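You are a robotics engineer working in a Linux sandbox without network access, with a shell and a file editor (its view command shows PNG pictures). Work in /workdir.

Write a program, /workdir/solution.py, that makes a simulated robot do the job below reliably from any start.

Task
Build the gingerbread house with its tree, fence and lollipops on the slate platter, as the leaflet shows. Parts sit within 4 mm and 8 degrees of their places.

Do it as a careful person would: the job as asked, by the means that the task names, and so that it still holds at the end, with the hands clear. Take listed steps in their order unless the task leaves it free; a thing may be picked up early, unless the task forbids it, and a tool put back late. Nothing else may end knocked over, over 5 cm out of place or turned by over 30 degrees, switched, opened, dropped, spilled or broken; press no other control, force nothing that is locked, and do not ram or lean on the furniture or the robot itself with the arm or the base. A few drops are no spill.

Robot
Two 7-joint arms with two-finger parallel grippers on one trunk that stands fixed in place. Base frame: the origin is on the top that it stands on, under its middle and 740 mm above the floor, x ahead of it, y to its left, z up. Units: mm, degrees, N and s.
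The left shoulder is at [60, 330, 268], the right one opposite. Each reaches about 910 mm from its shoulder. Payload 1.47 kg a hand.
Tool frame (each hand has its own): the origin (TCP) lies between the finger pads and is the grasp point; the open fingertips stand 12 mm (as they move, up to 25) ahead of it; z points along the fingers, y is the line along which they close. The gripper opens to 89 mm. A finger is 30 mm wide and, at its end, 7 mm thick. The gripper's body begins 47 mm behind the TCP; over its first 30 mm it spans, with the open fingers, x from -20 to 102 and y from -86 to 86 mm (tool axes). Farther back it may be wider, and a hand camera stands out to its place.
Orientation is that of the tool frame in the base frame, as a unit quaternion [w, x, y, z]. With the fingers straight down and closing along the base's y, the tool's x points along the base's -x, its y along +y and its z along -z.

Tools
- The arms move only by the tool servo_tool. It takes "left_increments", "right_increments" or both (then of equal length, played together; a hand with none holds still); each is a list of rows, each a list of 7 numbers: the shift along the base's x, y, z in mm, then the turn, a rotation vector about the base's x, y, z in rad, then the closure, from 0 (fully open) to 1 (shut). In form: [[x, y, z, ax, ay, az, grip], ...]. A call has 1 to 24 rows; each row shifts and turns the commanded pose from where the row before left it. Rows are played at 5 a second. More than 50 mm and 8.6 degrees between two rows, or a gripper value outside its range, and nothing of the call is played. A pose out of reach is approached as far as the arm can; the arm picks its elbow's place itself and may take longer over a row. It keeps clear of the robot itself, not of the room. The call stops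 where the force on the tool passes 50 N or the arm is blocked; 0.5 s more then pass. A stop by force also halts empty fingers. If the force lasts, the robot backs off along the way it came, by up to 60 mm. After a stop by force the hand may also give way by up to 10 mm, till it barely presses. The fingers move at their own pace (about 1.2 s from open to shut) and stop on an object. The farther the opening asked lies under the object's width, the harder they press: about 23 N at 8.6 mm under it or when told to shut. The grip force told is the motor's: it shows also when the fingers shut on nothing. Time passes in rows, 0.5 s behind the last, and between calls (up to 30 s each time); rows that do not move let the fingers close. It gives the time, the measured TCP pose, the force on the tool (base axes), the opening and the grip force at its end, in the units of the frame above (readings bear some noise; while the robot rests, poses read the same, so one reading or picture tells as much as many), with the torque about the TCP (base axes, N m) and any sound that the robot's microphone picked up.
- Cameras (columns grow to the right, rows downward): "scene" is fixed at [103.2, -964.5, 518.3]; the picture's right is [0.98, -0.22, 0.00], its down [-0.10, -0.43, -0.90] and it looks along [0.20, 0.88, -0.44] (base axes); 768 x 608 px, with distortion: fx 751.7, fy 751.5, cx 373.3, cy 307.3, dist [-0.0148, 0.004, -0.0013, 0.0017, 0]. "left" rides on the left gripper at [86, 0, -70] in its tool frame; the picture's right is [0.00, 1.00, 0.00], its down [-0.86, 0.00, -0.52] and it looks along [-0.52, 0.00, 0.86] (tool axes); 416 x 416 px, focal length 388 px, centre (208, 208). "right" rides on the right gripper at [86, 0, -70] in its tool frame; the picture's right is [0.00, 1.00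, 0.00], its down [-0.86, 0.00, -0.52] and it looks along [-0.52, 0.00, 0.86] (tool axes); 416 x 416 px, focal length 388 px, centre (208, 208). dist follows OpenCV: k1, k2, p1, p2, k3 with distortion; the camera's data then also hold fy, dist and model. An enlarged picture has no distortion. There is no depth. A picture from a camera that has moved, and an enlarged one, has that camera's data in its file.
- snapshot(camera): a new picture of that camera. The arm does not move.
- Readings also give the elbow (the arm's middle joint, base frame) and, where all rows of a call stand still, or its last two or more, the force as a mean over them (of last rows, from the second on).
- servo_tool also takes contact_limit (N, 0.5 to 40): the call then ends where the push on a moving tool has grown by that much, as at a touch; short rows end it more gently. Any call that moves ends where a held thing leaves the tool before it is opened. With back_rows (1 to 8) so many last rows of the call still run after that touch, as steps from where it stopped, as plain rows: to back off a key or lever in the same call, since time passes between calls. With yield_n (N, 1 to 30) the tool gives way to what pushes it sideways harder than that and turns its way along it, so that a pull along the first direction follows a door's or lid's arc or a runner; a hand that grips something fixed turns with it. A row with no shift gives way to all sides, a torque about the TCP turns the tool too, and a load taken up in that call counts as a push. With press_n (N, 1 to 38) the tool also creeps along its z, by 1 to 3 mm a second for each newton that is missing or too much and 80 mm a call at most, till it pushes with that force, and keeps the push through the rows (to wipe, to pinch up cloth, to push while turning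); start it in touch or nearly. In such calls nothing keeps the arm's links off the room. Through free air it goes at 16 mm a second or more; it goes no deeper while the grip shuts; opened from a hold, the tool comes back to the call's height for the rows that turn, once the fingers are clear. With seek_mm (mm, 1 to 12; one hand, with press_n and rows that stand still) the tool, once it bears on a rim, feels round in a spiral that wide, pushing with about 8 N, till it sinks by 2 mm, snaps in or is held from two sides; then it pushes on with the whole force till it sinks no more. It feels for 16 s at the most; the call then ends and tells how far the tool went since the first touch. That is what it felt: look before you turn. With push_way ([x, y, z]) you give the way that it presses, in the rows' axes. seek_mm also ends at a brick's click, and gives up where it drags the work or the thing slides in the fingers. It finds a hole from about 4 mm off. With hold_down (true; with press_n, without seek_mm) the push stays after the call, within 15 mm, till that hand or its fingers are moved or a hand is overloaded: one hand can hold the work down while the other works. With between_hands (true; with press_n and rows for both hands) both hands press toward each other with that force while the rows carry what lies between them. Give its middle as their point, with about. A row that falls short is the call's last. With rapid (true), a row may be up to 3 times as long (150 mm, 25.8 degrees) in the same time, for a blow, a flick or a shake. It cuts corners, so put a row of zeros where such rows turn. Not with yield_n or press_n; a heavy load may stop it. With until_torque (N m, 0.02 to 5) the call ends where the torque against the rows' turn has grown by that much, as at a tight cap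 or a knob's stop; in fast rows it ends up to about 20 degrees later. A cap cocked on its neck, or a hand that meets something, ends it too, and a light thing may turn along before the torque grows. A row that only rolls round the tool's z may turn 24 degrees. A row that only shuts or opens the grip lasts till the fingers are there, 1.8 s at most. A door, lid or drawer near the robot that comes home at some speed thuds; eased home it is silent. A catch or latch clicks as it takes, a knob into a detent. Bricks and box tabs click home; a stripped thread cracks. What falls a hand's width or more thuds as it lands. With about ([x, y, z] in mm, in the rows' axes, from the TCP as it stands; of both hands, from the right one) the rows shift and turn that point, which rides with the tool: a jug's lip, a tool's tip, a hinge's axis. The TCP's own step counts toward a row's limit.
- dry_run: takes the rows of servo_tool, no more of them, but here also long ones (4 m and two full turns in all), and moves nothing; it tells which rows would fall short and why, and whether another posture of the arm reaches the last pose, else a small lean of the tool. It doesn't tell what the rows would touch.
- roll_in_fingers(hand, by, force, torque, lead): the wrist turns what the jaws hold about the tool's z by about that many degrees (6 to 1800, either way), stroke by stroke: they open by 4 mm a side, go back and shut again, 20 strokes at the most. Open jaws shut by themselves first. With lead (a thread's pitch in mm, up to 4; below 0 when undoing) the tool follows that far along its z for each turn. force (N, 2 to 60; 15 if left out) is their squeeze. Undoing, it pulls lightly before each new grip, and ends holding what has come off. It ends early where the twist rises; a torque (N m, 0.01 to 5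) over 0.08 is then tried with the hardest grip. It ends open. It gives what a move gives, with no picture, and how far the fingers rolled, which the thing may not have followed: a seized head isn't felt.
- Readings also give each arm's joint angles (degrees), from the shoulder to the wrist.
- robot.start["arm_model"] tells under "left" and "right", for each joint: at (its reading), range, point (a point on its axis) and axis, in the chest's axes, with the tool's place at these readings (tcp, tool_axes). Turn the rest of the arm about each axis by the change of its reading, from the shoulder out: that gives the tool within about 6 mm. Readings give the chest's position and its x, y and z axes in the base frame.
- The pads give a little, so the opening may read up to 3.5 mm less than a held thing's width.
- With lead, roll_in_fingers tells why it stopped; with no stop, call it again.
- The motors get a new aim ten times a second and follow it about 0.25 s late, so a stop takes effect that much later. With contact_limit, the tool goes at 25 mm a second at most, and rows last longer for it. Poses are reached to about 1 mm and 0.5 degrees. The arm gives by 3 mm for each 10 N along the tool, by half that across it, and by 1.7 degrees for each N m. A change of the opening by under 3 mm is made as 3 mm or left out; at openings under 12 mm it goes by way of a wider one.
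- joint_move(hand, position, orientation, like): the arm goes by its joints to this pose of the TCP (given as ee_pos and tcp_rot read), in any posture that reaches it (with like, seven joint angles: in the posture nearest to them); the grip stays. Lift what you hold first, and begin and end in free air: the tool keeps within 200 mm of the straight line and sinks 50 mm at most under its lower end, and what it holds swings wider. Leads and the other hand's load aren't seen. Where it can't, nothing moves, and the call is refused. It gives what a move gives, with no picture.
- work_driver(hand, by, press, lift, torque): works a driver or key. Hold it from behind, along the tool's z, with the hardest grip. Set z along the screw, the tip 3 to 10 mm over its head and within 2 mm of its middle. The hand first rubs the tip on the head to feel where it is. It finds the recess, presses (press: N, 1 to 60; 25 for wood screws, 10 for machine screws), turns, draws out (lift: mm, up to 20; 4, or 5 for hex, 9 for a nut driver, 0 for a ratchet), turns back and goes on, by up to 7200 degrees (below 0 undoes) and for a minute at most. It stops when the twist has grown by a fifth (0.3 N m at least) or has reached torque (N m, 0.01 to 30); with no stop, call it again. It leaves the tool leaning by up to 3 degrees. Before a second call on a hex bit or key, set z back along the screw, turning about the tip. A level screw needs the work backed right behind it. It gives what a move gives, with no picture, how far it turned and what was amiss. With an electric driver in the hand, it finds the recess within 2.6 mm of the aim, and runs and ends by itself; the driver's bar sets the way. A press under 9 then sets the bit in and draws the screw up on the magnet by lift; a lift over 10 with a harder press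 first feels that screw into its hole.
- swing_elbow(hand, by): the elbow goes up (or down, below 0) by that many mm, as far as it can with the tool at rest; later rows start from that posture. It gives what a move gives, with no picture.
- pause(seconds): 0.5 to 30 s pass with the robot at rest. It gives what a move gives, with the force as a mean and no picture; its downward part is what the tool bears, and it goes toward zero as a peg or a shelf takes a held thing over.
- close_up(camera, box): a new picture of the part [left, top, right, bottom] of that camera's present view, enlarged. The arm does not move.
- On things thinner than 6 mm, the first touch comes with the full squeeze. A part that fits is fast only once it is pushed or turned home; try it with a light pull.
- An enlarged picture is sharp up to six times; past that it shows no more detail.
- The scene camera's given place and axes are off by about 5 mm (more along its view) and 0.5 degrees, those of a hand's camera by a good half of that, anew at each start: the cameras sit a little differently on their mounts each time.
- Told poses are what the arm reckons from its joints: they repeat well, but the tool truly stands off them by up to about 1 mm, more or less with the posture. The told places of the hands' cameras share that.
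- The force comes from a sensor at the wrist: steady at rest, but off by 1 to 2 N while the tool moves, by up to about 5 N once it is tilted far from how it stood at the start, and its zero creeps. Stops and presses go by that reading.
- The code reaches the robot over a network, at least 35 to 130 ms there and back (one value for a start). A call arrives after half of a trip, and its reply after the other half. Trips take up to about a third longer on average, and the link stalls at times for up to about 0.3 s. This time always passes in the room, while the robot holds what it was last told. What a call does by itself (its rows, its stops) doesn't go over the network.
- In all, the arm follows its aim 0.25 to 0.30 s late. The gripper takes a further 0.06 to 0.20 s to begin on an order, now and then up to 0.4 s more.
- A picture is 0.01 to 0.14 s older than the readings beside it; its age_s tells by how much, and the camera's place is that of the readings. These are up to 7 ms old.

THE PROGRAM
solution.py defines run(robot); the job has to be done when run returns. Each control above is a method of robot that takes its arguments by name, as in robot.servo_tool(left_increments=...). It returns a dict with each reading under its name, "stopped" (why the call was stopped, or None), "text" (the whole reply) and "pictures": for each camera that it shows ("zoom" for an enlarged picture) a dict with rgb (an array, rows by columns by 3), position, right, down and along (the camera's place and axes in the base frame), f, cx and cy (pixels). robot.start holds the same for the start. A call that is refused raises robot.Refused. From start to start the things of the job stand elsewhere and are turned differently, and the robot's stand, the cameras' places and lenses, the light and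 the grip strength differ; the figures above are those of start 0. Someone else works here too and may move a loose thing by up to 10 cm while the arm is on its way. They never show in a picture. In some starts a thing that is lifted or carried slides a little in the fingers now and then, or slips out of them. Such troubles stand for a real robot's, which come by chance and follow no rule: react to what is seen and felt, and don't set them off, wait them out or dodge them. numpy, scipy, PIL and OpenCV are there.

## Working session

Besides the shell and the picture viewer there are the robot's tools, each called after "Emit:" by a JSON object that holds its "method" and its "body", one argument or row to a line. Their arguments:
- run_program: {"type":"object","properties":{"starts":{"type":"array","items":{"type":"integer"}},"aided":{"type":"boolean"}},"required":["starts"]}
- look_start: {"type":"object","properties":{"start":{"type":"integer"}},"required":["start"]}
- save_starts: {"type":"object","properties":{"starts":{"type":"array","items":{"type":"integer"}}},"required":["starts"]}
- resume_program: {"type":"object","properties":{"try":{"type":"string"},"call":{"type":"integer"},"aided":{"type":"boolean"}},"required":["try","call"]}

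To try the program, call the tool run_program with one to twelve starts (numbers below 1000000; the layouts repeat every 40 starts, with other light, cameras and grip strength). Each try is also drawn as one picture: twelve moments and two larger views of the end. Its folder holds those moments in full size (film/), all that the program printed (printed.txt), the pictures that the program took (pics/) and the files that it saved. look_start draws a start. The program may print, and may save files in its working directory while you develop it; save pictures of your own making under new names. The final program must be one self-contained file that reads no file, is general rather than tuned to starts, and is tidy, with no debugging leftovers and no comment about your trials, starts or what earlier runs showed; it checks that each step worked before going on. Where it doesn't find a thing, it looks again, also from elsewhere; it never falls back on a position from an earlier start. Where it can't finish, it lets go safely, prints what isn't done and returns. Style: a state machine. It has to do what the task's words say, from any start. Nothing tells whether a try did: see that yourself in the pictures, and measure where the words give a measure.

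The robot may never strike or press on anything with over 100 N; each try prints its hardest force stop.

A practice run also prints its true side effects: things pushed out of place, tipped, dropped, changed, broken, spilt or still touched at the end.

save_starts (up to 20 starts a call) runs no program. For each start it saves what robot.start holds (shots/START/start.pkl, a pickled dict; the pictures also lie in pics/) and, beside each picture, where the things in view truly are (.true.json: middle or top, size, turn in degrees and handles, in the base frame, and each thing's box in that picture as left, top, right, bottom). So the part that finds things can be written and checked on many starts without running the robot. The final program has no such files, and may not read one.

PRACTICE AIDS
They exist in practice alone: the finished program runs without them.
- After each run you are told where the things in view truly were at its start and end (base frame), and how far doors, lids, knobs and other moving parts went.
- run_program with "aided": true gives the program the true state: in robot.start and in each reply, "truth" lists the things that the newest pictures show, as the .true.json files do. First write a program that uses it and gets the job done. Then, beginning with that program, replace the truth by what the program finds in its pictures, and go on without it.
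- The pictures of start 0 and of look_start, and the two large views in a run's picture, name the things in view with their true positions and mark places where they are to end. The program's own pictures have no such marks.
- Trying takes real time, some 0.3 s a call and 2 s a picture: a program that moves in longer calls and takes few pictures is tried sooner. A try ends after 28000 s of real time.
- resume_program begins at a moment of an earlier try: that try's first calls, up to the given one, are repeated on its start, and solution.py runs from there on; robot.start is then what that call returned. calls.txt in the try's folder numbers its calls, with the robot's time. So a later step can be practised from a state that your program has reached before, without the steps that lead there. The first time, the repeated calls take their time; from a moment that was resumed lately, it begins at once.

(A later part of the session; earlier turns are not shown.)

View /workdir/dev/m1.png

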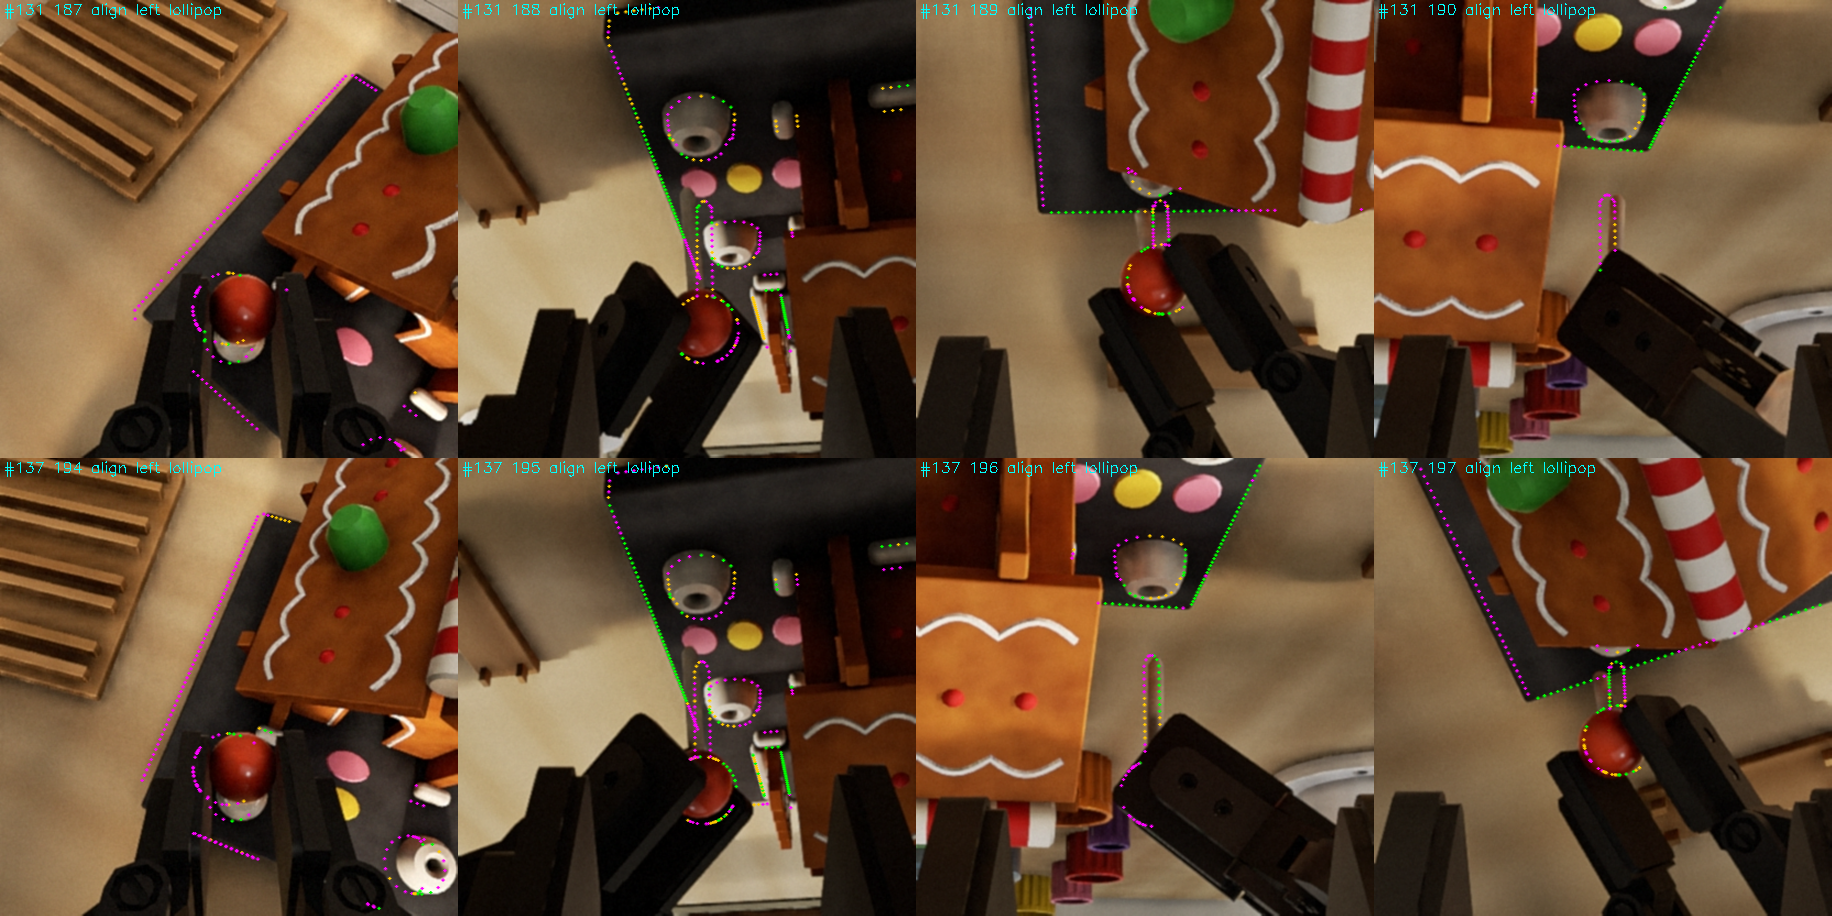

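```bash
cd /workdir/dev; wc -l src/*; cat src/07_fit*
```

```text
   101 src/01_geom.py
   272 src/02_parts.py
   207 src/03_arm.py
   218 src/04_scene.py
   143 src/05_rig.py
    98 src/06_view.py
   245 src/07_fit.py
   256 src/08_find.py
   316 src/09_plan.py
   241 src/10_stock.py
   424 src/11_machine.py
  2521 total
# ----------------------------------------------------------------------------- fitting models to views


def ramp(value, zero, one):
    return np.clip((value - zero) / (one - zero), 0, 1)


def shades(rgb, cast=(0, 0, 0)):
    """Brightness, redness and yellowness of colours, with the camera's tone curve and colour cast undone."""
    r, g, b = np.moveaxis(np.log((rgb + 6) / (330 - rgb)), -1, 0)
    return np.array([(r + g + b) / 3 - cast[0], r - g - cast[1], g - b - cast[2]])


def boundary(colour, inner, outer):
    """How well two shades, just inside and just outside an outline, suit a thing of this colour."""
    (light, red, yellow), (light_out, red_out, yellow_out) = inner, outer
    lighter, warmer = light - light_out, red + yellow - red_out - yellow_out
    if colour == "biscuit":
        return ramp(red, 0.55, 0.78) * ramp(red - red_out, 0.1, 0.42)
    if colour == "candy":
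        return ramp(red - yellow, 0.15, 0.45) * ramp(yellow, -0.3, -0.1) * ramp(red - yellow - red_out + yellow_out, 0.1, 0.4)
    if colour == "wood":
        return ramp(red, 0.2, 0.35) * ramp(red, 1.25, 1.0) * ramp(warmer, 0.05, 0.28)
    if colour == "gumdrop":
        return ramp(red, -0.2, -0.5) * ramp(red_out - red, 0.12, 0.5)
    if colour == "slate":
        return ramp(red + yellow, 0.55, 0.25) * ramp(-lighter, 0.3, 0.9) * ramp(-warmer, 0.05, 0.25)
    tint = np.abs(red) + np.abs(yellow)
    on_dark = ramp(tint, 0.65, 0.35) * ramp(lighter, 0.2, 0.8)
    on_wood = ramp(tint, 0.65, 0.35) * ramp(-warmer, 0.08, 0.28) * ramp(lighter, -1.5, -0.8)
    shaded = 0.8 * ramp(tint, 0.95, 0.7) * ramp(-lighter, 0.13, 0.4) * ramp(-lighter, 2.6, 1.9)
    return {"icing": on_dark, "paper": on_wood, "white": np.max([on_dark, on_wood, shaded], axis=0)}[colour]


def outline(edges, pose, eye):
    """The points of a model's edges that lie on its outline from an eye, and their outward normals."""
    centres = apply(pose, edges[:, :3])
    across = np.cross(edges[:, 3:6] @ pose[:3, :3].T, unit(eye - centres))
    facing = dot(unit(across), edges[:, 6:9] @ pose[:3, :3].T)
    sharp = np.linalg.norm(across, axis=1) > 0.25
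    points, normals = [], []
    for sign in (-1, 1):
        keep = sharp & (sign * facing >= edges[:, 9] - 0.02)
        normals.append(sign * unit(across[keep]))
        points.append(centres[keep] + edges[keep, 10:] * normals[-1])
    return np.vstack(points), np.vstack(normals)


def open_outline(view, thing, colour, things):
    """The part of a thing's outline that a view shows against something of another colour."""
    eye = view.pose[:3, 3]
    points, normals = outline(thing.model.edges[colour], thing.pose, eye)
    keep = view.frames(view.project(points), 6)
    points, normals = points[keep], normals[keep]
    beside = points + 0.8 * normals
    keep = ~hidden(eye, beside, things + view.fingers, view.robot)
    if colour == "biscuit":
        biscuits = [t for t in things if colour in t.model.edges]
        keep &= ~strikes(beside + 0.7 * normals, unit(beside - eye), np.full(len(points), 500.0), biscuits)
    return points[keep], normals[keep]


def edge_offsets(view, colour, points, normals, reach):
    """How far out along its normal each outline point is really seen, and how surely."""
    pixel = np.median(np.linalg.norm(points - view.pose[:3, 3], axis=1)) / view.f
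    step = max(pixel / 2, 0.15)
    count = int(reach / step) + 5
    offsets = step * np.arange(-count, count + 1)
    line = view.colours(points[:, None] + offsets[:, None] * normals[:, None])
    inner, outer = (line[:, :-8] + line[:, 1:-7]) / 2, (line[:, 7:-1] + line[:, 8:]) / 2
    slope = np.maximum(dot(line[:, 5:-3] - line[:, 3:-5], unit(outer - inner)), 0)
    suits = boundary(colour, shades(inner, view.arm.cast), shades(outer, view.arm.cast))
    peaks = (slope[:, 1:-1] >= slope[:, :-2]) & (slope[:, 1:-1] > slope[:, 2:])
    nearness = np.exp(-0.5 * (offsets[5:-5] / reach) ** 2)
    merit = peaks * suits[:, 1:-1] * slope[:, 1:-1] ** 0.3 * nearness
    rows, best = np.arange(len(points)), merit.argmax(1) + 1
    before, at, after = (slope[rows, best + i] for i in (-1, 0, 1))
    fraction = np.clip(0.5 * (after - before) / np.maximum(2 * at - before - after, 1e-6), -0.5, 0.5)
    return offsets[best + 4] + step * fraction, suits[rows, best] * (merit.max(1) > 0), pixel


def displaced(pose, centre, axes, change):
    """A pose shifted along and turned about axes through a centre."""
    rotation = Rotation.from_rotvec(axes @ change[3:]).as_matrix()
    return frame(rotation @ pose[:3, :3], centre + rotation @ (pose[:3, 3] - centre) + axes @ change[:3])


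class Doubt:
    """How far a pose may be off, along and about axes through a centre (by default its origin).

    With colours, only the edges of these colours are to settle it.
    """

    def __init__(self, shifts, turns, axes=np.eye(3), centre=None, colours=None):
        self.axes, self.centre, self.colours = axes, centre, colours
        self.spread = np.concatenate([np.broadcast_to(shifts, 3), np.radians(np.broadcast_to(turns, 3))])

    def effect(self, points, normals, centre):
        return np.hstack([normals @ self.axes, np.cross(points - centre, normals) @ self.axes])


RESTING = Doubt((8, 8, 0.2), (0.1, 0.1, 6))
FREE = Doubt(8, 12)
ARM_PLAY = Doubt(0.6, 0.1)
NO_PLAY = Doubt(0.01, 0.01)
MOUNT_PLAY = Doubt(2.5, 0.35)
GOOD_MATCH = 0.5
SURE_MATCH = 0.7


class Fit:
    """Moves the doubted things till their outlines meet the edges in the views.

    match: for each, the share of its open outline that met an edge; seen: that outline's point count.
    With calibrate, the cameras' mounts are corrected too.
    """

    def __init__(self, views, doubts, things, reach=6.0, play=ARM_PLAY, calibrate=False):
        self.views, self.doubts, self.play = views, doubts, play
        self.things = [*doubts, *(t for t in things if t not in doubts)]
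        self.mounts = {view.arm: view.arm.correction for view in views}
        self.anchors = {thing: (thing.pose, thing.pose[:3, 3] if doubt.centre is None else doubt.centre)
                        for thing, doubt in doubts.items()}
        unknowns = {**doubts, **dict.fromkeys(views, play),
                    **dict.fromkeys(self.mounts, MOUNT_PLAY if calibrate else NO_PLAY)}
        self.slots = {key: slice(6 * i, 6 * i + 6) for i, key in enumerate(unknowns)}
        self.prior = np.concatenate([doubt.spread for doubt in unknowns.values()]) ** -2.0
        self.change = np.zeros(len(self.prior))
        self.update()
        for span in (reach, reach, 0.6 * reach, 0.4 * reach, 1.5, 1.5):
            self.improve(max(span, 1.5))
        for view in views:
            if calibrate:
                view.arm.correction, view.arm.calibrated = self.mount(view.arm), True
            view.pose = view.told @ view.arm.correction

    def mount(self, arm):
        return self.mounts[arm] @ displaced(np.eye(4), np.zeros(3), np.eye(3), self.change[self.slots[arm]])

    def update(self):
        for thing, (pose, centre) in self.anchors.items():
            thing.pose = displaced(pose, centre, self.doubts[thing].axes, self.change[self.slots[thing]])
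        for view in self.views:
            pose = view.told @ self.mount(view.arm)
            view.pose = displaced(pose, pose[:3, 3], np.eye(3), self.change[self.slots[view]])

    def improve(self, reach):
        """One round: finds the edges near the outlines and solves for the changes, robustly."""
        found = [(np.zeros((0, len(self.prior))), *np.zeros((4, 0)))]
        for view, (number, thing) in itertools.product(self.views, enumerate(self.doubts)):
            for colour in self.doubts[thing].colours or thing.model.edges:
                points, normals = open_outline(view, thing, colour, self.things)
                if len(points):
                    offsets, sureness, pixel = edge_offsets(view, colour, points, normals, reach)
                    eye, effect = view.pose[:3, 3], np.zeros((len(points), len(self.prior)))
                    effect[:, self.slots[thing]] = self.doubts[thing].effect(points, normals, self.anchors[thing][1])
                    effect[:, self.slots[view]] = -self.play.effect(points, normals, eye)
                    effect[:, self.slots[view.arm]] = -Doubt(1, 1, view.pose[:3, :3]).effect(points, normals, eye)
                    found.append((effect, offsets, sureness, np.full(len(points), 0.35 + 0.4 * pixel),
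                                  np.full(len(points), number)))
        effect, offsets, sureness, noise, owner = map(np.concatenate, zip(*found))
        step = np.zeros(len(self.prior))
        for tolerance in np.array([1.0, 0.5, 0.3, 0.2]) * reach:
            misses = (offsets - effect @ step) / np.maximum(noise, tolerance)
            weighted = effect.T * (sureness / (1 + misses ** 2) ** 2 / (2 * noise) ** 2)
            information = weighted @ effect + np.diag(self.prior)
            step = np.linalg.solve(information, weighted @ offsets - self.prior * self.change)
        self.change += step
        self.update()
        met = (sureness > 0.2) & (np.abs(offsets - effect @ step) < 1.5 * noise)
        self.seen = {thing: int((owner == i).sum()) for i, thing in enumerate(self.doubts)}
        self.match = {thing: met[owner == i].sum() / (self.seen[thing] + 3) for i, thing in enumerate(self.doubts)}
        self.poses = {thing: thing.pose for thing in self.doubts}


def best_fit(views, doubts, things, part, guesses):
    """Fits the doubted things with the part as it is thought to be, turned over, or as guessed; the best fit stays."""
    def merit(fit):
        return (fit.match[part] - 0.3) * fit.seen[part]

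    before, best = {thing: thing.pose for thing in doubts}, None
    likely = [part.pose @ flip for flip in look_alikes(part.kind)]
    for count, guess in enumerate(likely + guesses, 1):
        for thing, pose in {**before, part: guess}.items():
            thing.pose = pose
        fit = Fit(views, doubts, things)
        if best is None or merit(fit) > merit(best) + 3 + 0.15 * abs(merit(best)):
            best = fit
        if best.match[part] > SURE_MATCH and count >= len(likely):
            break
    for thing, pose in best.poses.items():
        thing.pose = pose
    return best


def stem_signs(view, points, across):
    """How much the view looks like a lollipop's stem at points: plain, with an edge on either flank."""
    _, red, yellow = shades(view.colours(points), view.arm.cast)
    flanks = []
    for side in (-1, 1):
        inner, outer = (shades(view.colours(points + side * out * across)) for out in (1.75, 2.75))
        flanks.append(ramp(np.linalg.norm((inner - outer).T * (1, 2, 2), axis=-1).T, 0.1, 0.5))
    return ramp(np.abs(red) + np.abs(yellow), 1.15, 0.85) * np.minimum(*flanks) - 0.15


def aim_stem(views, lollipop, ways, things, trust=0.0):
    """Turns a lollipop about its ball till its stem lies the likeliest of the ways.

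    Tells how many mm more of the stem the views show that way than any clearly different way.
    The way that it lay before is credited with trust mm.
    """
    ball, others = lollipop.pose[:3, 3], [thing for thing in things if thing is not lollipop]
    stems = ball + ways[:, None] * np.arange(BALL_RADIUS + 2, STEM_LENGTH - 1)[:, None]
    stem = -lollipop.pose[:3, 2]
    shown = trust * ramp(angle_between(ways, stem), 9, 3)
    for view in views:
        eye = view.pose[:3, 3]
        across = np.cross(ways, unit(eye - ball))
        screens = np.vstack([view.robot, (*ball, BALL_RADIUS)])
        clear = ~hidden(eye, stems.reshape(-1, 3), others + view.fingers, screens).reshape(len(ways), -1)
        signs = clear * view.frames(view.project(stems)) * stem_signs(view, stems, unit(across)[:, None])
        shown += np.linalg.norm(across, axis=1) * signs.sum(1)
    alike = angle_between(ways, ways[np.argmax(shown)]) < 8
    best = unit((alike * np.exp(shown - shown.max())) @ ways)
    lollipop.pose = frame(turn(np.cross(stem, best), angle_between(stem, best))[:3, :3] @ lollipop.pose[:3, :3], ball)
    return shown.max() - shown[~alike].max(initial=0)


def fit_held(views, arm, doubts, things, trust=0.0):
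    """Fits what a hand holds, which may have slid and swung between the pads. Tells whether that is sure."""
    part, pads = arm.held, arm.pads()
    axes, centre = pads[:3, :3], pads[:3, 3]
    slips = [shift(z=7), shift(-7), shift(7)]
    if part.kind == "lollipop":
        doubt = Doubt((3, 1, 4), 0.01, axes, colours=["candy"])
    else:
        doubt = Doubt((3, 1, 4), (2, 5, 3), axes, centre)
        swings = [turn(Y, side * swing) for swing in (10, 20, 32, 45, 60) for side in (-1, 1)]
        slips = swings[:2] + slips + swings[2:]
    fit = best_fit(views, {**doubts, part: doubt}, things, part, [pads @ slip @ inverse(pads) @ part.pose for slip in slips])
    if min(fit.match.values()) < GOOD_MATCH or part.kind != "lollipop":
        return min(fit.match.values()) >= GOOD_MATCH
    ways = [axes @ turn(Y, swing)[:3, :3] @ unit(side * Y - arm.grip[:3, 2])
            for swing in range(-45, 46) for side in np.linspace(-0.06, 0.06, 7)]
    return aim_stem(views, part, np.array(ways), things, trust) > 6
```

```bash
cd /workdir/dev; cat src/11_machine*
```

```text
# ----------------------------------------------------------------------------- the state machine

RIM_OFFSET = 2.2    # how far off its hole's axis a lollipop's ball is when the stem just leans on the rim
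MIDWAY = (280, -20, 0)
MAX_SETBACKS = 14   # in one step
FAILURES = (Trouble, ValueError, IndexError)    # views that show too little can leave the numbers without a solution


class Builder:
    """Each state is a method that returns the next state, or None at the end. A Trouble leads to recover."""

    def __init__(self, robot):
        self.rig = Rig(robot)
        self.table = Table(self.rig)
        self.step = self.plan = self.suspect = None
        self.watching, self.regrips = False, 0
        self.fumbled = []    # where parts lay when a hand went for them, since one was last carried off
        self.setbacks = collections.Counter()

    def run(self):
        state = self.survey
        while state is not None:
            try:
                state = state()
            except FAILURES as trouble:
                print(f"{self.step.name if self.step else 'looking'}: {trouble}")
                self.setbacks[self.step] += 1
                state = self.recover if self.setbacks[self.step] < MAX_SETBACKS + 4 else self.finish

    # ------------------------------------------------------------------------- states

    def survey(self):
        """Finds the platter, the racks and the loose parts."""
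        table = self.table
        views = table.overview(self.setbacks[None])
        if not table.of("platter") and not table.seek(views, [platter_pattern()]):
            raise Trouble("the platter is not in sight")
        behind = table.platter.middle[:2] + [(80, -230), (280, 230)]
        if table.unseen and table.seek(views, [leaflet_pattern()], behind):
            table.unseen = []
        if not all(arm.calibrated for arm in self.rig.arms.values()):
            table.calibrate(views)
        for kind in PACKING:
            if not table.of(kind) and not table.seek_rack(views, kind):
                raise Trouble(f"the {kind} is not in sight")
        table.seek_lying(views)
        table.clutter = [clutter(views, table.things)]
        if table.missing():
            table.hunt(1)
        for arm in self.rig.arms.values():
            arm.floor = Clutter.HEIGHT + 20
        return self.choose

    def choose(self):
        """Plans the first step that isn't done, or the putting aside of a part that hinders it."""
        rig, table, holder = self.rig, self.table, self.rig.holder
        if not self.undone():
            return self.inspect
        self.step, self.plan = self.undone()[0], None
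        hopeful, blocker = self.setbacks[self.step] < MAX_SETBACKS, self.blocker()
        for part in table.parts():
            part.fumbles = sum(np.linalg.norm(part.middle - place) < 12 for place in self.fumbled)
        if holder:
            if hopeful and not blocker and holder.held.kind == self.step.kind:
                self.plan = self.plan_step()
            self.plan = self.plan or self.plan_aside(holder.held, [present_grasp(holder)])
            if not self.plan:
                raise Trouble("there is no way to put the part down")
            return self.carry
        if not hopeful:
            return self.finish
        self.plan = self.plan_aside(blocker, loose_grasps(blocker)) if blocker else self.plan_step()
        return self.approach if self.plan else self.nudge

    def nudge(self):
        """Pushes a part that the fingers can't take to where they have more room."""
        rig, table, things = self.rig, self.table, self.table.obstacles()
        for part in [self.blocker()] if self.blocker() else self.candidates():
            self.suspect, plan = part.middle, plan_nudge(rig, part, things, table.inland, self.fumbled)
            self.fumbled.append(part.middle)
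            if plan:
                arm, posture, start, end = plan
                rig.park(rig.other(arm), things)
                rig.jaws(arm, 0)
                rig.travel(arm, posture, things)
                if not rig.glide(arm, [start], 4, contact_limit=4):
                    rig.glide(arm, [end], 4, contact_limit=5)
                rig.glide(arm, [moved(arm.tool, 4 * unit((start - end)[:3, 3])), moved(arm.tool, 2 * APPROACH * Z)], 12)
                table.things.remove(part)
                raise Trouble("the part had to be nudged")
        raise Trouble("no part is in sight and in reach")

    def approach(self):
        """Brings the hand over the part and makes sure of where that is."""
        rig, table, arm, part = self.rig, self.table, self.plan.arm, self.plan.part
        rig.park(rig.other(arm), table.obstacles())
        rig.jaws(arm, self.plan.grasp.opening)
        rig.travel(arm, self.plan.pick_posture, table.obstacles())
        seen = Thing(part.kind, part.pose)
        doubt = Doubt((3, 3, 0.4), (1, 1, 3))
        fit = Fit([table.picture(arm)], {seen: doubt}, [t for t in table.things if t is not part])
        if fit.match[seen] > 0.4:
            part.pose = seen.pose
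        elif fit.seen[seen] > 30:
            raise Trouble("the part is not where it was")
        return self.pick

    def pick(self):
        self.fumbled.append(self.plan.part.middle)
        self.close_on(self.plan)
        self.plan.arm.hold(self.plan.part)
        return self.carry

    def carry(self):
        rig, arm, things = self.rig, self.plan.arm, self.table.obstacles()
        self.lift(arm)
        rig.park(rig.other(arm), things)
        rig.carry(arm, self.plan.place_posture, things)
        self.watching, self.regrips, self.fumbled = False, 0, []
        if self.plan.then:
            return self.hand_over
        return self.align if self.plan.landing.ghost.base else self.set_down

    def hand_over(self):
        """The other hand takes the part, by a grasp with which it can be placed."""
        rig, table, part, giver, then = self.rig, self.table, self.plan.part, self.plan.arm, self.plan.then
        rig.jaws(then.arm, then.grasp.opening)
        rig.travel(then.arm, then.pick_posture, table.obstacles())
        if not fit_held([table.picture(giver), table.picture(then.arm)], giver, {}, table.things):
            raise Trouble("the part is not seen as expected")
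        giver.hold(part)
        if hands_gap(present_grasp(giver), then.grasp)[0] < 4 or gap(then.arm.tool, part.pose @ then.grasp.tool)[1] > 25:
            raise Trouble("the part has turned in the fingers")
        self.close_on(then)
        giver.held = None
        then.arm.hold(part)
        self.plan = then
        self.let_go(giver)
        return self.carry

    def set_down(self):
        """Lays the part on the table, to take it anew."""
        arm, landing = self.plan.arm, self.plan.landing
        self.rig.move(arm, [landing.above(landing.height + 8) @ inverse(arm.grip)], 8)
        self.rig.glide(arm, [landing.above(-1) @ inverse(arm.grip)], 1.5, contact_limit=4)
        self.let_go(arm)
        self.setbacks[self.step] += 1
        return self.choose

    def align(self):
        """Brings the part right over its place."""
        arm, part, landing = self.plan.arm, self.plan.part, self.plan.landing
        for attempt in range(5):
            self.measure(trust=3 * min(attempt, 1))
            distance, angle = gap(part.pose, landing.above(landing.height))
            if distance < 1.5 and angle < 1.5:
                return self.insert
            if angle > 18:
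                raise Trouble("the part has turned in the fingers")
            self.rig.move(arm, [landing.above(landing.height) @ inverse(arm.grip)], 6)
        raise Trouble("the part does not line up with its place")

    def insert(self):
        """Lets the part down till it touches; a lollipop only till its stem is well in the hole."""
        arm, part, landing = self.plan.arm, self.plan.part, self.plan.landing
        lollipop = part.kind == "lollipop"
        height = landing.height - 3
        for _ in range(3):
            tools = [landing.above(h) @ inverse(arm.grip) for h in (height, 1.5 if lollipop else -3)]
            self.rig.glide(arm, tools, 1.3, contact_limit=4)
            self.measure(trust=10)
            height = 1 - dot(part.middle - landing.ghost.middle, landing.way)
            part.pose = moved(part.pose, min(height - 1, 0) * landing.way)
            distance, angle = misfit(part, landing.ghost.pose)
            if distance < (5 if lollipop else 3) and angle < (11 if lollipop else 6):
                return self.prop if lollipop else self.release
            if angle > 15:
                break
        raise Trouble("the part did not go home")

    def prop(self):
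        """Rests a lollipop's stem against the rim of its hole: let go upright, it would topple and skid askew."""
        arm, part, goal = self.plan.arm, self.plan.part, self.plan.landing.ghost.pose
        side = unit(arm.tool[:3, 1] * (X + Y))
        side *= -1 if dot(side, (part.pose - goal)[:3, 3]) > 0 else 1
        for offset in (0.7 * side + 0.3 * Z, RIM_OFFSET * side - 0.2 * Z):
            for _ in range(4):
                way = (moved(goal, offset) - part.pose)[:3, 3]
                if dot(way, side) < 0.4 and np.linalg.norm(np.cross(way, side)) < 0.9:
                    break
                self.rig.glide(arm, [moved(arm.tool, way)], 0.7)
        self.plan.grasp = Grasp(inverse(frame(arm.tool[:3, :3].T @ goal[:3, :3], arm.grip[:3, 3])), 2 * BALL_RADIUS, 0, 10)
        part.pose = goal
        return self.release

    def regrip(self):
        """Takes a lollipop that has skidded askew by its ball again, where it stands."""
        arm, part = self.plan.arm, self.plan.part
        part.pose = frame(self.plan.landing.ghost.pose[:3, :3], part.pose[:3, 3])
        self.rig.jaws(arm, self.plan.grasp.opening)
        self.close_on(self.plan)
        centred = dot(inverse(self.plan.grasp.tool)[:3, 3] - apply(inverse(arm.tool), part.pose[:3, 3]), Y)
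        part.pose = moved(part.pose, centred * arm.tool[:3, 1])
        arm.hold(part)
        self.regrips += 1
        return self.prop

    def release(self):
        self.plan.part.ride(self.table.platter)
        self.let_go(self.plan.arm)
        return self.check

    def check(self):
        """Makes sure that the part sits in its place; from more sides, where it seems not to."""
        table, arm, part = self.table, self.plan.arm, self.plan.part
        views = [table.picture(arm), table.picture(self.rig.other(arm), part.middle, 95)]
        for azimuth in (-60, 60, None):
            fit = table.refit(views, part, {table.platter: NUDGED})
            if fit.match[part] > GOOD_MATCH and in_place(part, self.goal(self.step), strict=True):
                part.step, self.plan = self.step, None
                for each in self.rig.arms.values():
                    each.shunned = []
                return self.choose
            askew = part.kind == "lollipop" and fit.match[part] > GOOD_MATCH and misfit(part, self.goal(self.step))[0] < 8
            if askew and len(views) == 2 and self.regrips < 5:
                return self.regrip
            if azimuth is not None:
                views += table.look(part.middle, 260, azimuth, 45)
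        raise Trouble("the part does not sit right")

    def recover(self):
        """Gets the hands clear after a trouble."""
        rig, table, holder = self.rig, self.table, self.rig.holder
        if self.plan:
            self.suspect = self.plan.part.middle
            self.plan.arm.shunned.append(self.plan.arm.joints)
        self.plan = None
        lost = holder.held if holder and holder.squeeze < SLACK_GRIP else None
        if lost:
            holder.held = None
        for arm in rig.arms.values():
            if arm.held is None and self.room(arm) < TRAVEL_MARGIN - 5:
                self.let_go(arm)
        if lost:
            table.things.remove(lost)
            rig.glide(holder, [moved(holder.tool, max(170 - holder.tool[2, 3], 0) * Z)], 12)
        elif holder:
            self.lift(holder)
        if self.step is None:
            return self.survey if self.setbacks[None] < MAX_SETBACKS else self.finish
        return self.search

    def search(self):
        """Looks again round the spot of the trouble, then all over the table for what is missing."""
        table = self.table
        for arm in self.rig.arms.values():
            if arm.held is None:
                self.rig.park(arm, table.obstacles())
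        if self.suspect is not None:
            table.take_stock(self.suspect)
        if table.missing() and not self.rig.holder:
            table.hunt(self.setbacks[self.step] - 1)
        self.review()
        return self.choose

    def inspect(self):
        """Looks over the finished work."""
        self.suspect = self.table.platter.middle
        self.table.take_stock(self.suspect, 300)
        self.review()
        if self.undone():
            self.step = self.undone()[0]
            raise Trouble("the part is no longer in its place")
        return self.finish

    def finish(self):
        """Puts down what is still held, takes the hands away and reports."""
        for arm in self.rig.arms.values():
            try:
                if arm.held is not None:
                    self.rig.glide(arm, [moved(arm.tool, -arm.tool[2, 3] * Z)], 4, contact_limit=3)
                    self.let_go(arm)
                self.rig.park(arm, self.table.obstacles())
            except FAILURES as trouble:
                print(f"leaving: {trouble}")
        print(f"Not done: {', '.join(step.name for step in self.undone())}." if self.undone() else "The house is built.")
        return None

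    # ------------------------------------------------------------------------- what the states share

    def goal(self, step):
        return self.table.platter.pose @ step.pose

    def undone(self):
        return [step for step in STEPS if all(thing.step is not step for thing in self.table.things)]

    def review(self):
        """Notes which parts are in their places, by where they were last seen. A near miss is first tried anew."""
        for part in self.table.parts():
            strict = part.step is None and part.kind != "lollipop" and self.setbacks[self.step] < 3
            part.step = next((s for s in STEPS if s.kind == part.kind and in_place(part, self.goal(s), strict)), None)
            if part.step:
                part.ride(self.table.platter)

    def candidates(self):
        """The loose parts that would do for the step; only those at its place, if there are any."""
        parts = [part for part in self.table.of(self.step.kind) if part.step is None and not covered(part, self.table.things)]
        return [part for part in parts if misfit(part, self.goal(self.step))[0] < 25] or parts

    def blocker(self):
        """A loose part of another kind that lies where the step's part has to pass, or None."""
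        ghost = Thing(self.step.kind, self.goal(self.step))
        for part in self.table.parts():
            if part.step is None and part.kind != ghost.kind:
                spheres = place_spheres(part.pose, part.model.spheres())
                if (ghost.distance(spheres[:, :3] - np.arange(0, self.step.height, 4)[:, None, None] * Z) < spheres[:, 3] + 1).any():
                    return part
        return None

    def plan_step(self):
        """A Transfer for the step: straight to the place, else by the other hand or by a spot on the table."""
        rig, table, step, things = self.rig, self.table, self.step, self.table.obstacles()
        landings = [Landing(step.kind, self.goal(step) @ likeness, step.height, table.platter)
                    for likeness in likenesses(step.kind)]
        if rig.holder:
            parts, usual, loose = [rig.holder.held], *[lambda _: [present_grasp(rig.holder)]] * 2
        else:
            parts, usual, loose = self.candidates(), grasps, loose_grasps
        planners = [lambda part: plan_transfer(rig, part, usual(part), landings, things)]
        if "biscuit" in MODELS[step.kind].edges:
            if step.kind != "roof" and not rig.holder:
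                planners.append(lambda part: plan_transfer(rig, part, face_grasps(part), landings, things))
            planners.append(lambda part: plan_handover(rig, part, loose(part), landings, things))
            if step.kind != "roof" and not rig.holder:
                planners.append(lambda part: self.plan_aside(part, edge_grasps(part)))
        if step.kind == "candy stick":
            planners.append(lambda part: plan_transfer(rig, part, loose(part), landings, things))
        if step.kind in ("roof", "candy stick", "lollipop"):
            spots = table.free_spots(table.platter.middle)
            planners.append(lambda part: plan_relay(rig, part, usual(part) + loose(part), spots, landings, things))
        for planner in planners:
            plans = list(filter(None, map(planner, parts)))
            if plans:
                return min(plans, key=lambda plan: plan.cost)
        return None

    def plan_aside(self, part, options):
        """A Transfer, with one of the grasps, to a bare spot that both arms reach."""
        return plan_rest(self.rig, part, options, self.table.free_spots(MIDWAY), self.table.obstacles())

    def room(self, arm, offset=(0, 0, 0)):
        """The gap between the things and a hand with its load, were it shifted."""
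        things = [thing for thing in self.table.things if thing is not arm.held]
        return room_gap(place_spheres(moved(arm.tool, offset), arm.load()), things).min()

    def lift(self, arm):
        """Raises a held part till it is clear of everything; aslant where something is in the way."""
        options = []
        for slant in (0, 1, 10):
            path = np.arange(0, 130, 10)[:, None] * unit(Z - slant * arm.tool[:3, 2])
            rooms = np.array([self.room(arm, offset) for offset in path])
            end = np.argmax(np.minimum(rooms, TRAVEL_MARGIN))
            options.append((rooms[:end + 1].min() + 0.1 * min(rooms[end], TRAVEL_MARGIN) - min(slant, 1.5) * 2, path[end]))
        offset = max(options, key=lambda option: option[0])[1]
        if offset.any() and self.rig.glide(arm, [moved(arm.tool, offset)], 12):
            raise Trouble("the part is caught")

    def close_on(self, plan):
        """Moves the open fingers round the part and shuts them gently."""
        rig, arm, tool = self.rig, plan.arm, plan.part.pose @ plan.grasp.tool
        rig.move(arm, [tool @ shift(z=15 - APPROACH)])
        rig.glide(arm, [tool], 4, contact_limit=5)
        if gap(arm.tool, tool)[0] > 3:
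            raise Trouble("the fingers did not get to the part")
        for bite in (plan.grasp.bite, plan.grasp.bite + 3):
            rig.jaws(arm, plan.grasp.width - bite)
            if arm.squeeze > 1.5 * SLACK_GRIP:
                return
        raise Trouble("the fingers closed on nothing")

    def let_go(self, arm):
        """Opens the fingers a little and draws them straight back."""
        arm.held = None
        self.rig.jaws(arm, max(arm.opening + 8, 14))
        if self.rig.glide(arm, [arm.tool @ shift(z=-APPROACH)], 12):
            raise Trouble("the hand is caught")

    def watch(self, avoid):
        """Takes the free hand's camera to where it sees the part and its place, not from the avoided eyes' side."""
        table, arm, part, landing = self.table, self.plan.arm, self.plan.part, self.plan.landing
        target = (part.middle + landing.ghost.middle) / 2
        traced = part.model.spheres()[:, :3]
        beads = apply(table.platter.pose, table.platter.model.spheres()[::2, :3]) + 4 * Z
        rim = apply(landing.above(landing.height), traced)
        points = np.vstack([rim, apply(landing.above(4), traced[::2]), beads[np.linalg.norm(beads - target, axis=1) < 100]])
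        alike = [thing for thing in table.parts() if all("biscuit" in t.model.edges for t in (thing, part))]
        options = []
        for azimuth, elevation, distance in itertools.product(range(-180, 180, 20), (20, 30, 45, 60), (240, 320)):
            tool = aiming(target, distance, azimuth, elevation)
            blending = strikes(rim, unit(rim - (tool @ CAMERA_MOUNT)[:3, 3]), 300, alike).mean()
            cost = 5 * (1 - abs(dot(heading(azimuth), arm.tool[:3, 1]))) + 6 * blending + abs(elevation - 30) / 40 + distance / 400
            cost += sum(5 * ramp(angle_between(heading(azimuth), (target - eye) * (X + Y)), 60, 20) for eye in avoid)
            options.append((cost, tool))
        sweep = landing.ghost.middle - part.middle
        self.watching = table.visit([self.rig.other(arm)], points, options, sweep) is not None

    def measure(self, trust=0.0):
        """Learns from both hands' cameras how the part sits in the fingers and where its place is."""
        table, arm, part = self.table, self.plan.arm, self.plan.part
        target = (part.middle + self.plan.landing.ghost.middle) / 2
        views, believed, platter = [table.picture(arm)], part.pose, table.platter.pose
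        for _ in range(3):
            if not self.watching or len(views) > 1:
                self.watch([view.pose[:3, 3] for view in views[1:]])
            if self.watching:
                views.append(table.picture(self.rig.other(arm), target, 70 if part.kind == "lollipop" else 95))
            if fit_held(views, arm, {table.platter: NUDGED}, table.things, trust):
                return arm.hold(part)
            part.pose, table.platter.pose = believed, platter
        raise Trouble("the part or the platter is not seen as expected")


def run(robot):
    Builder(robot).run()
```

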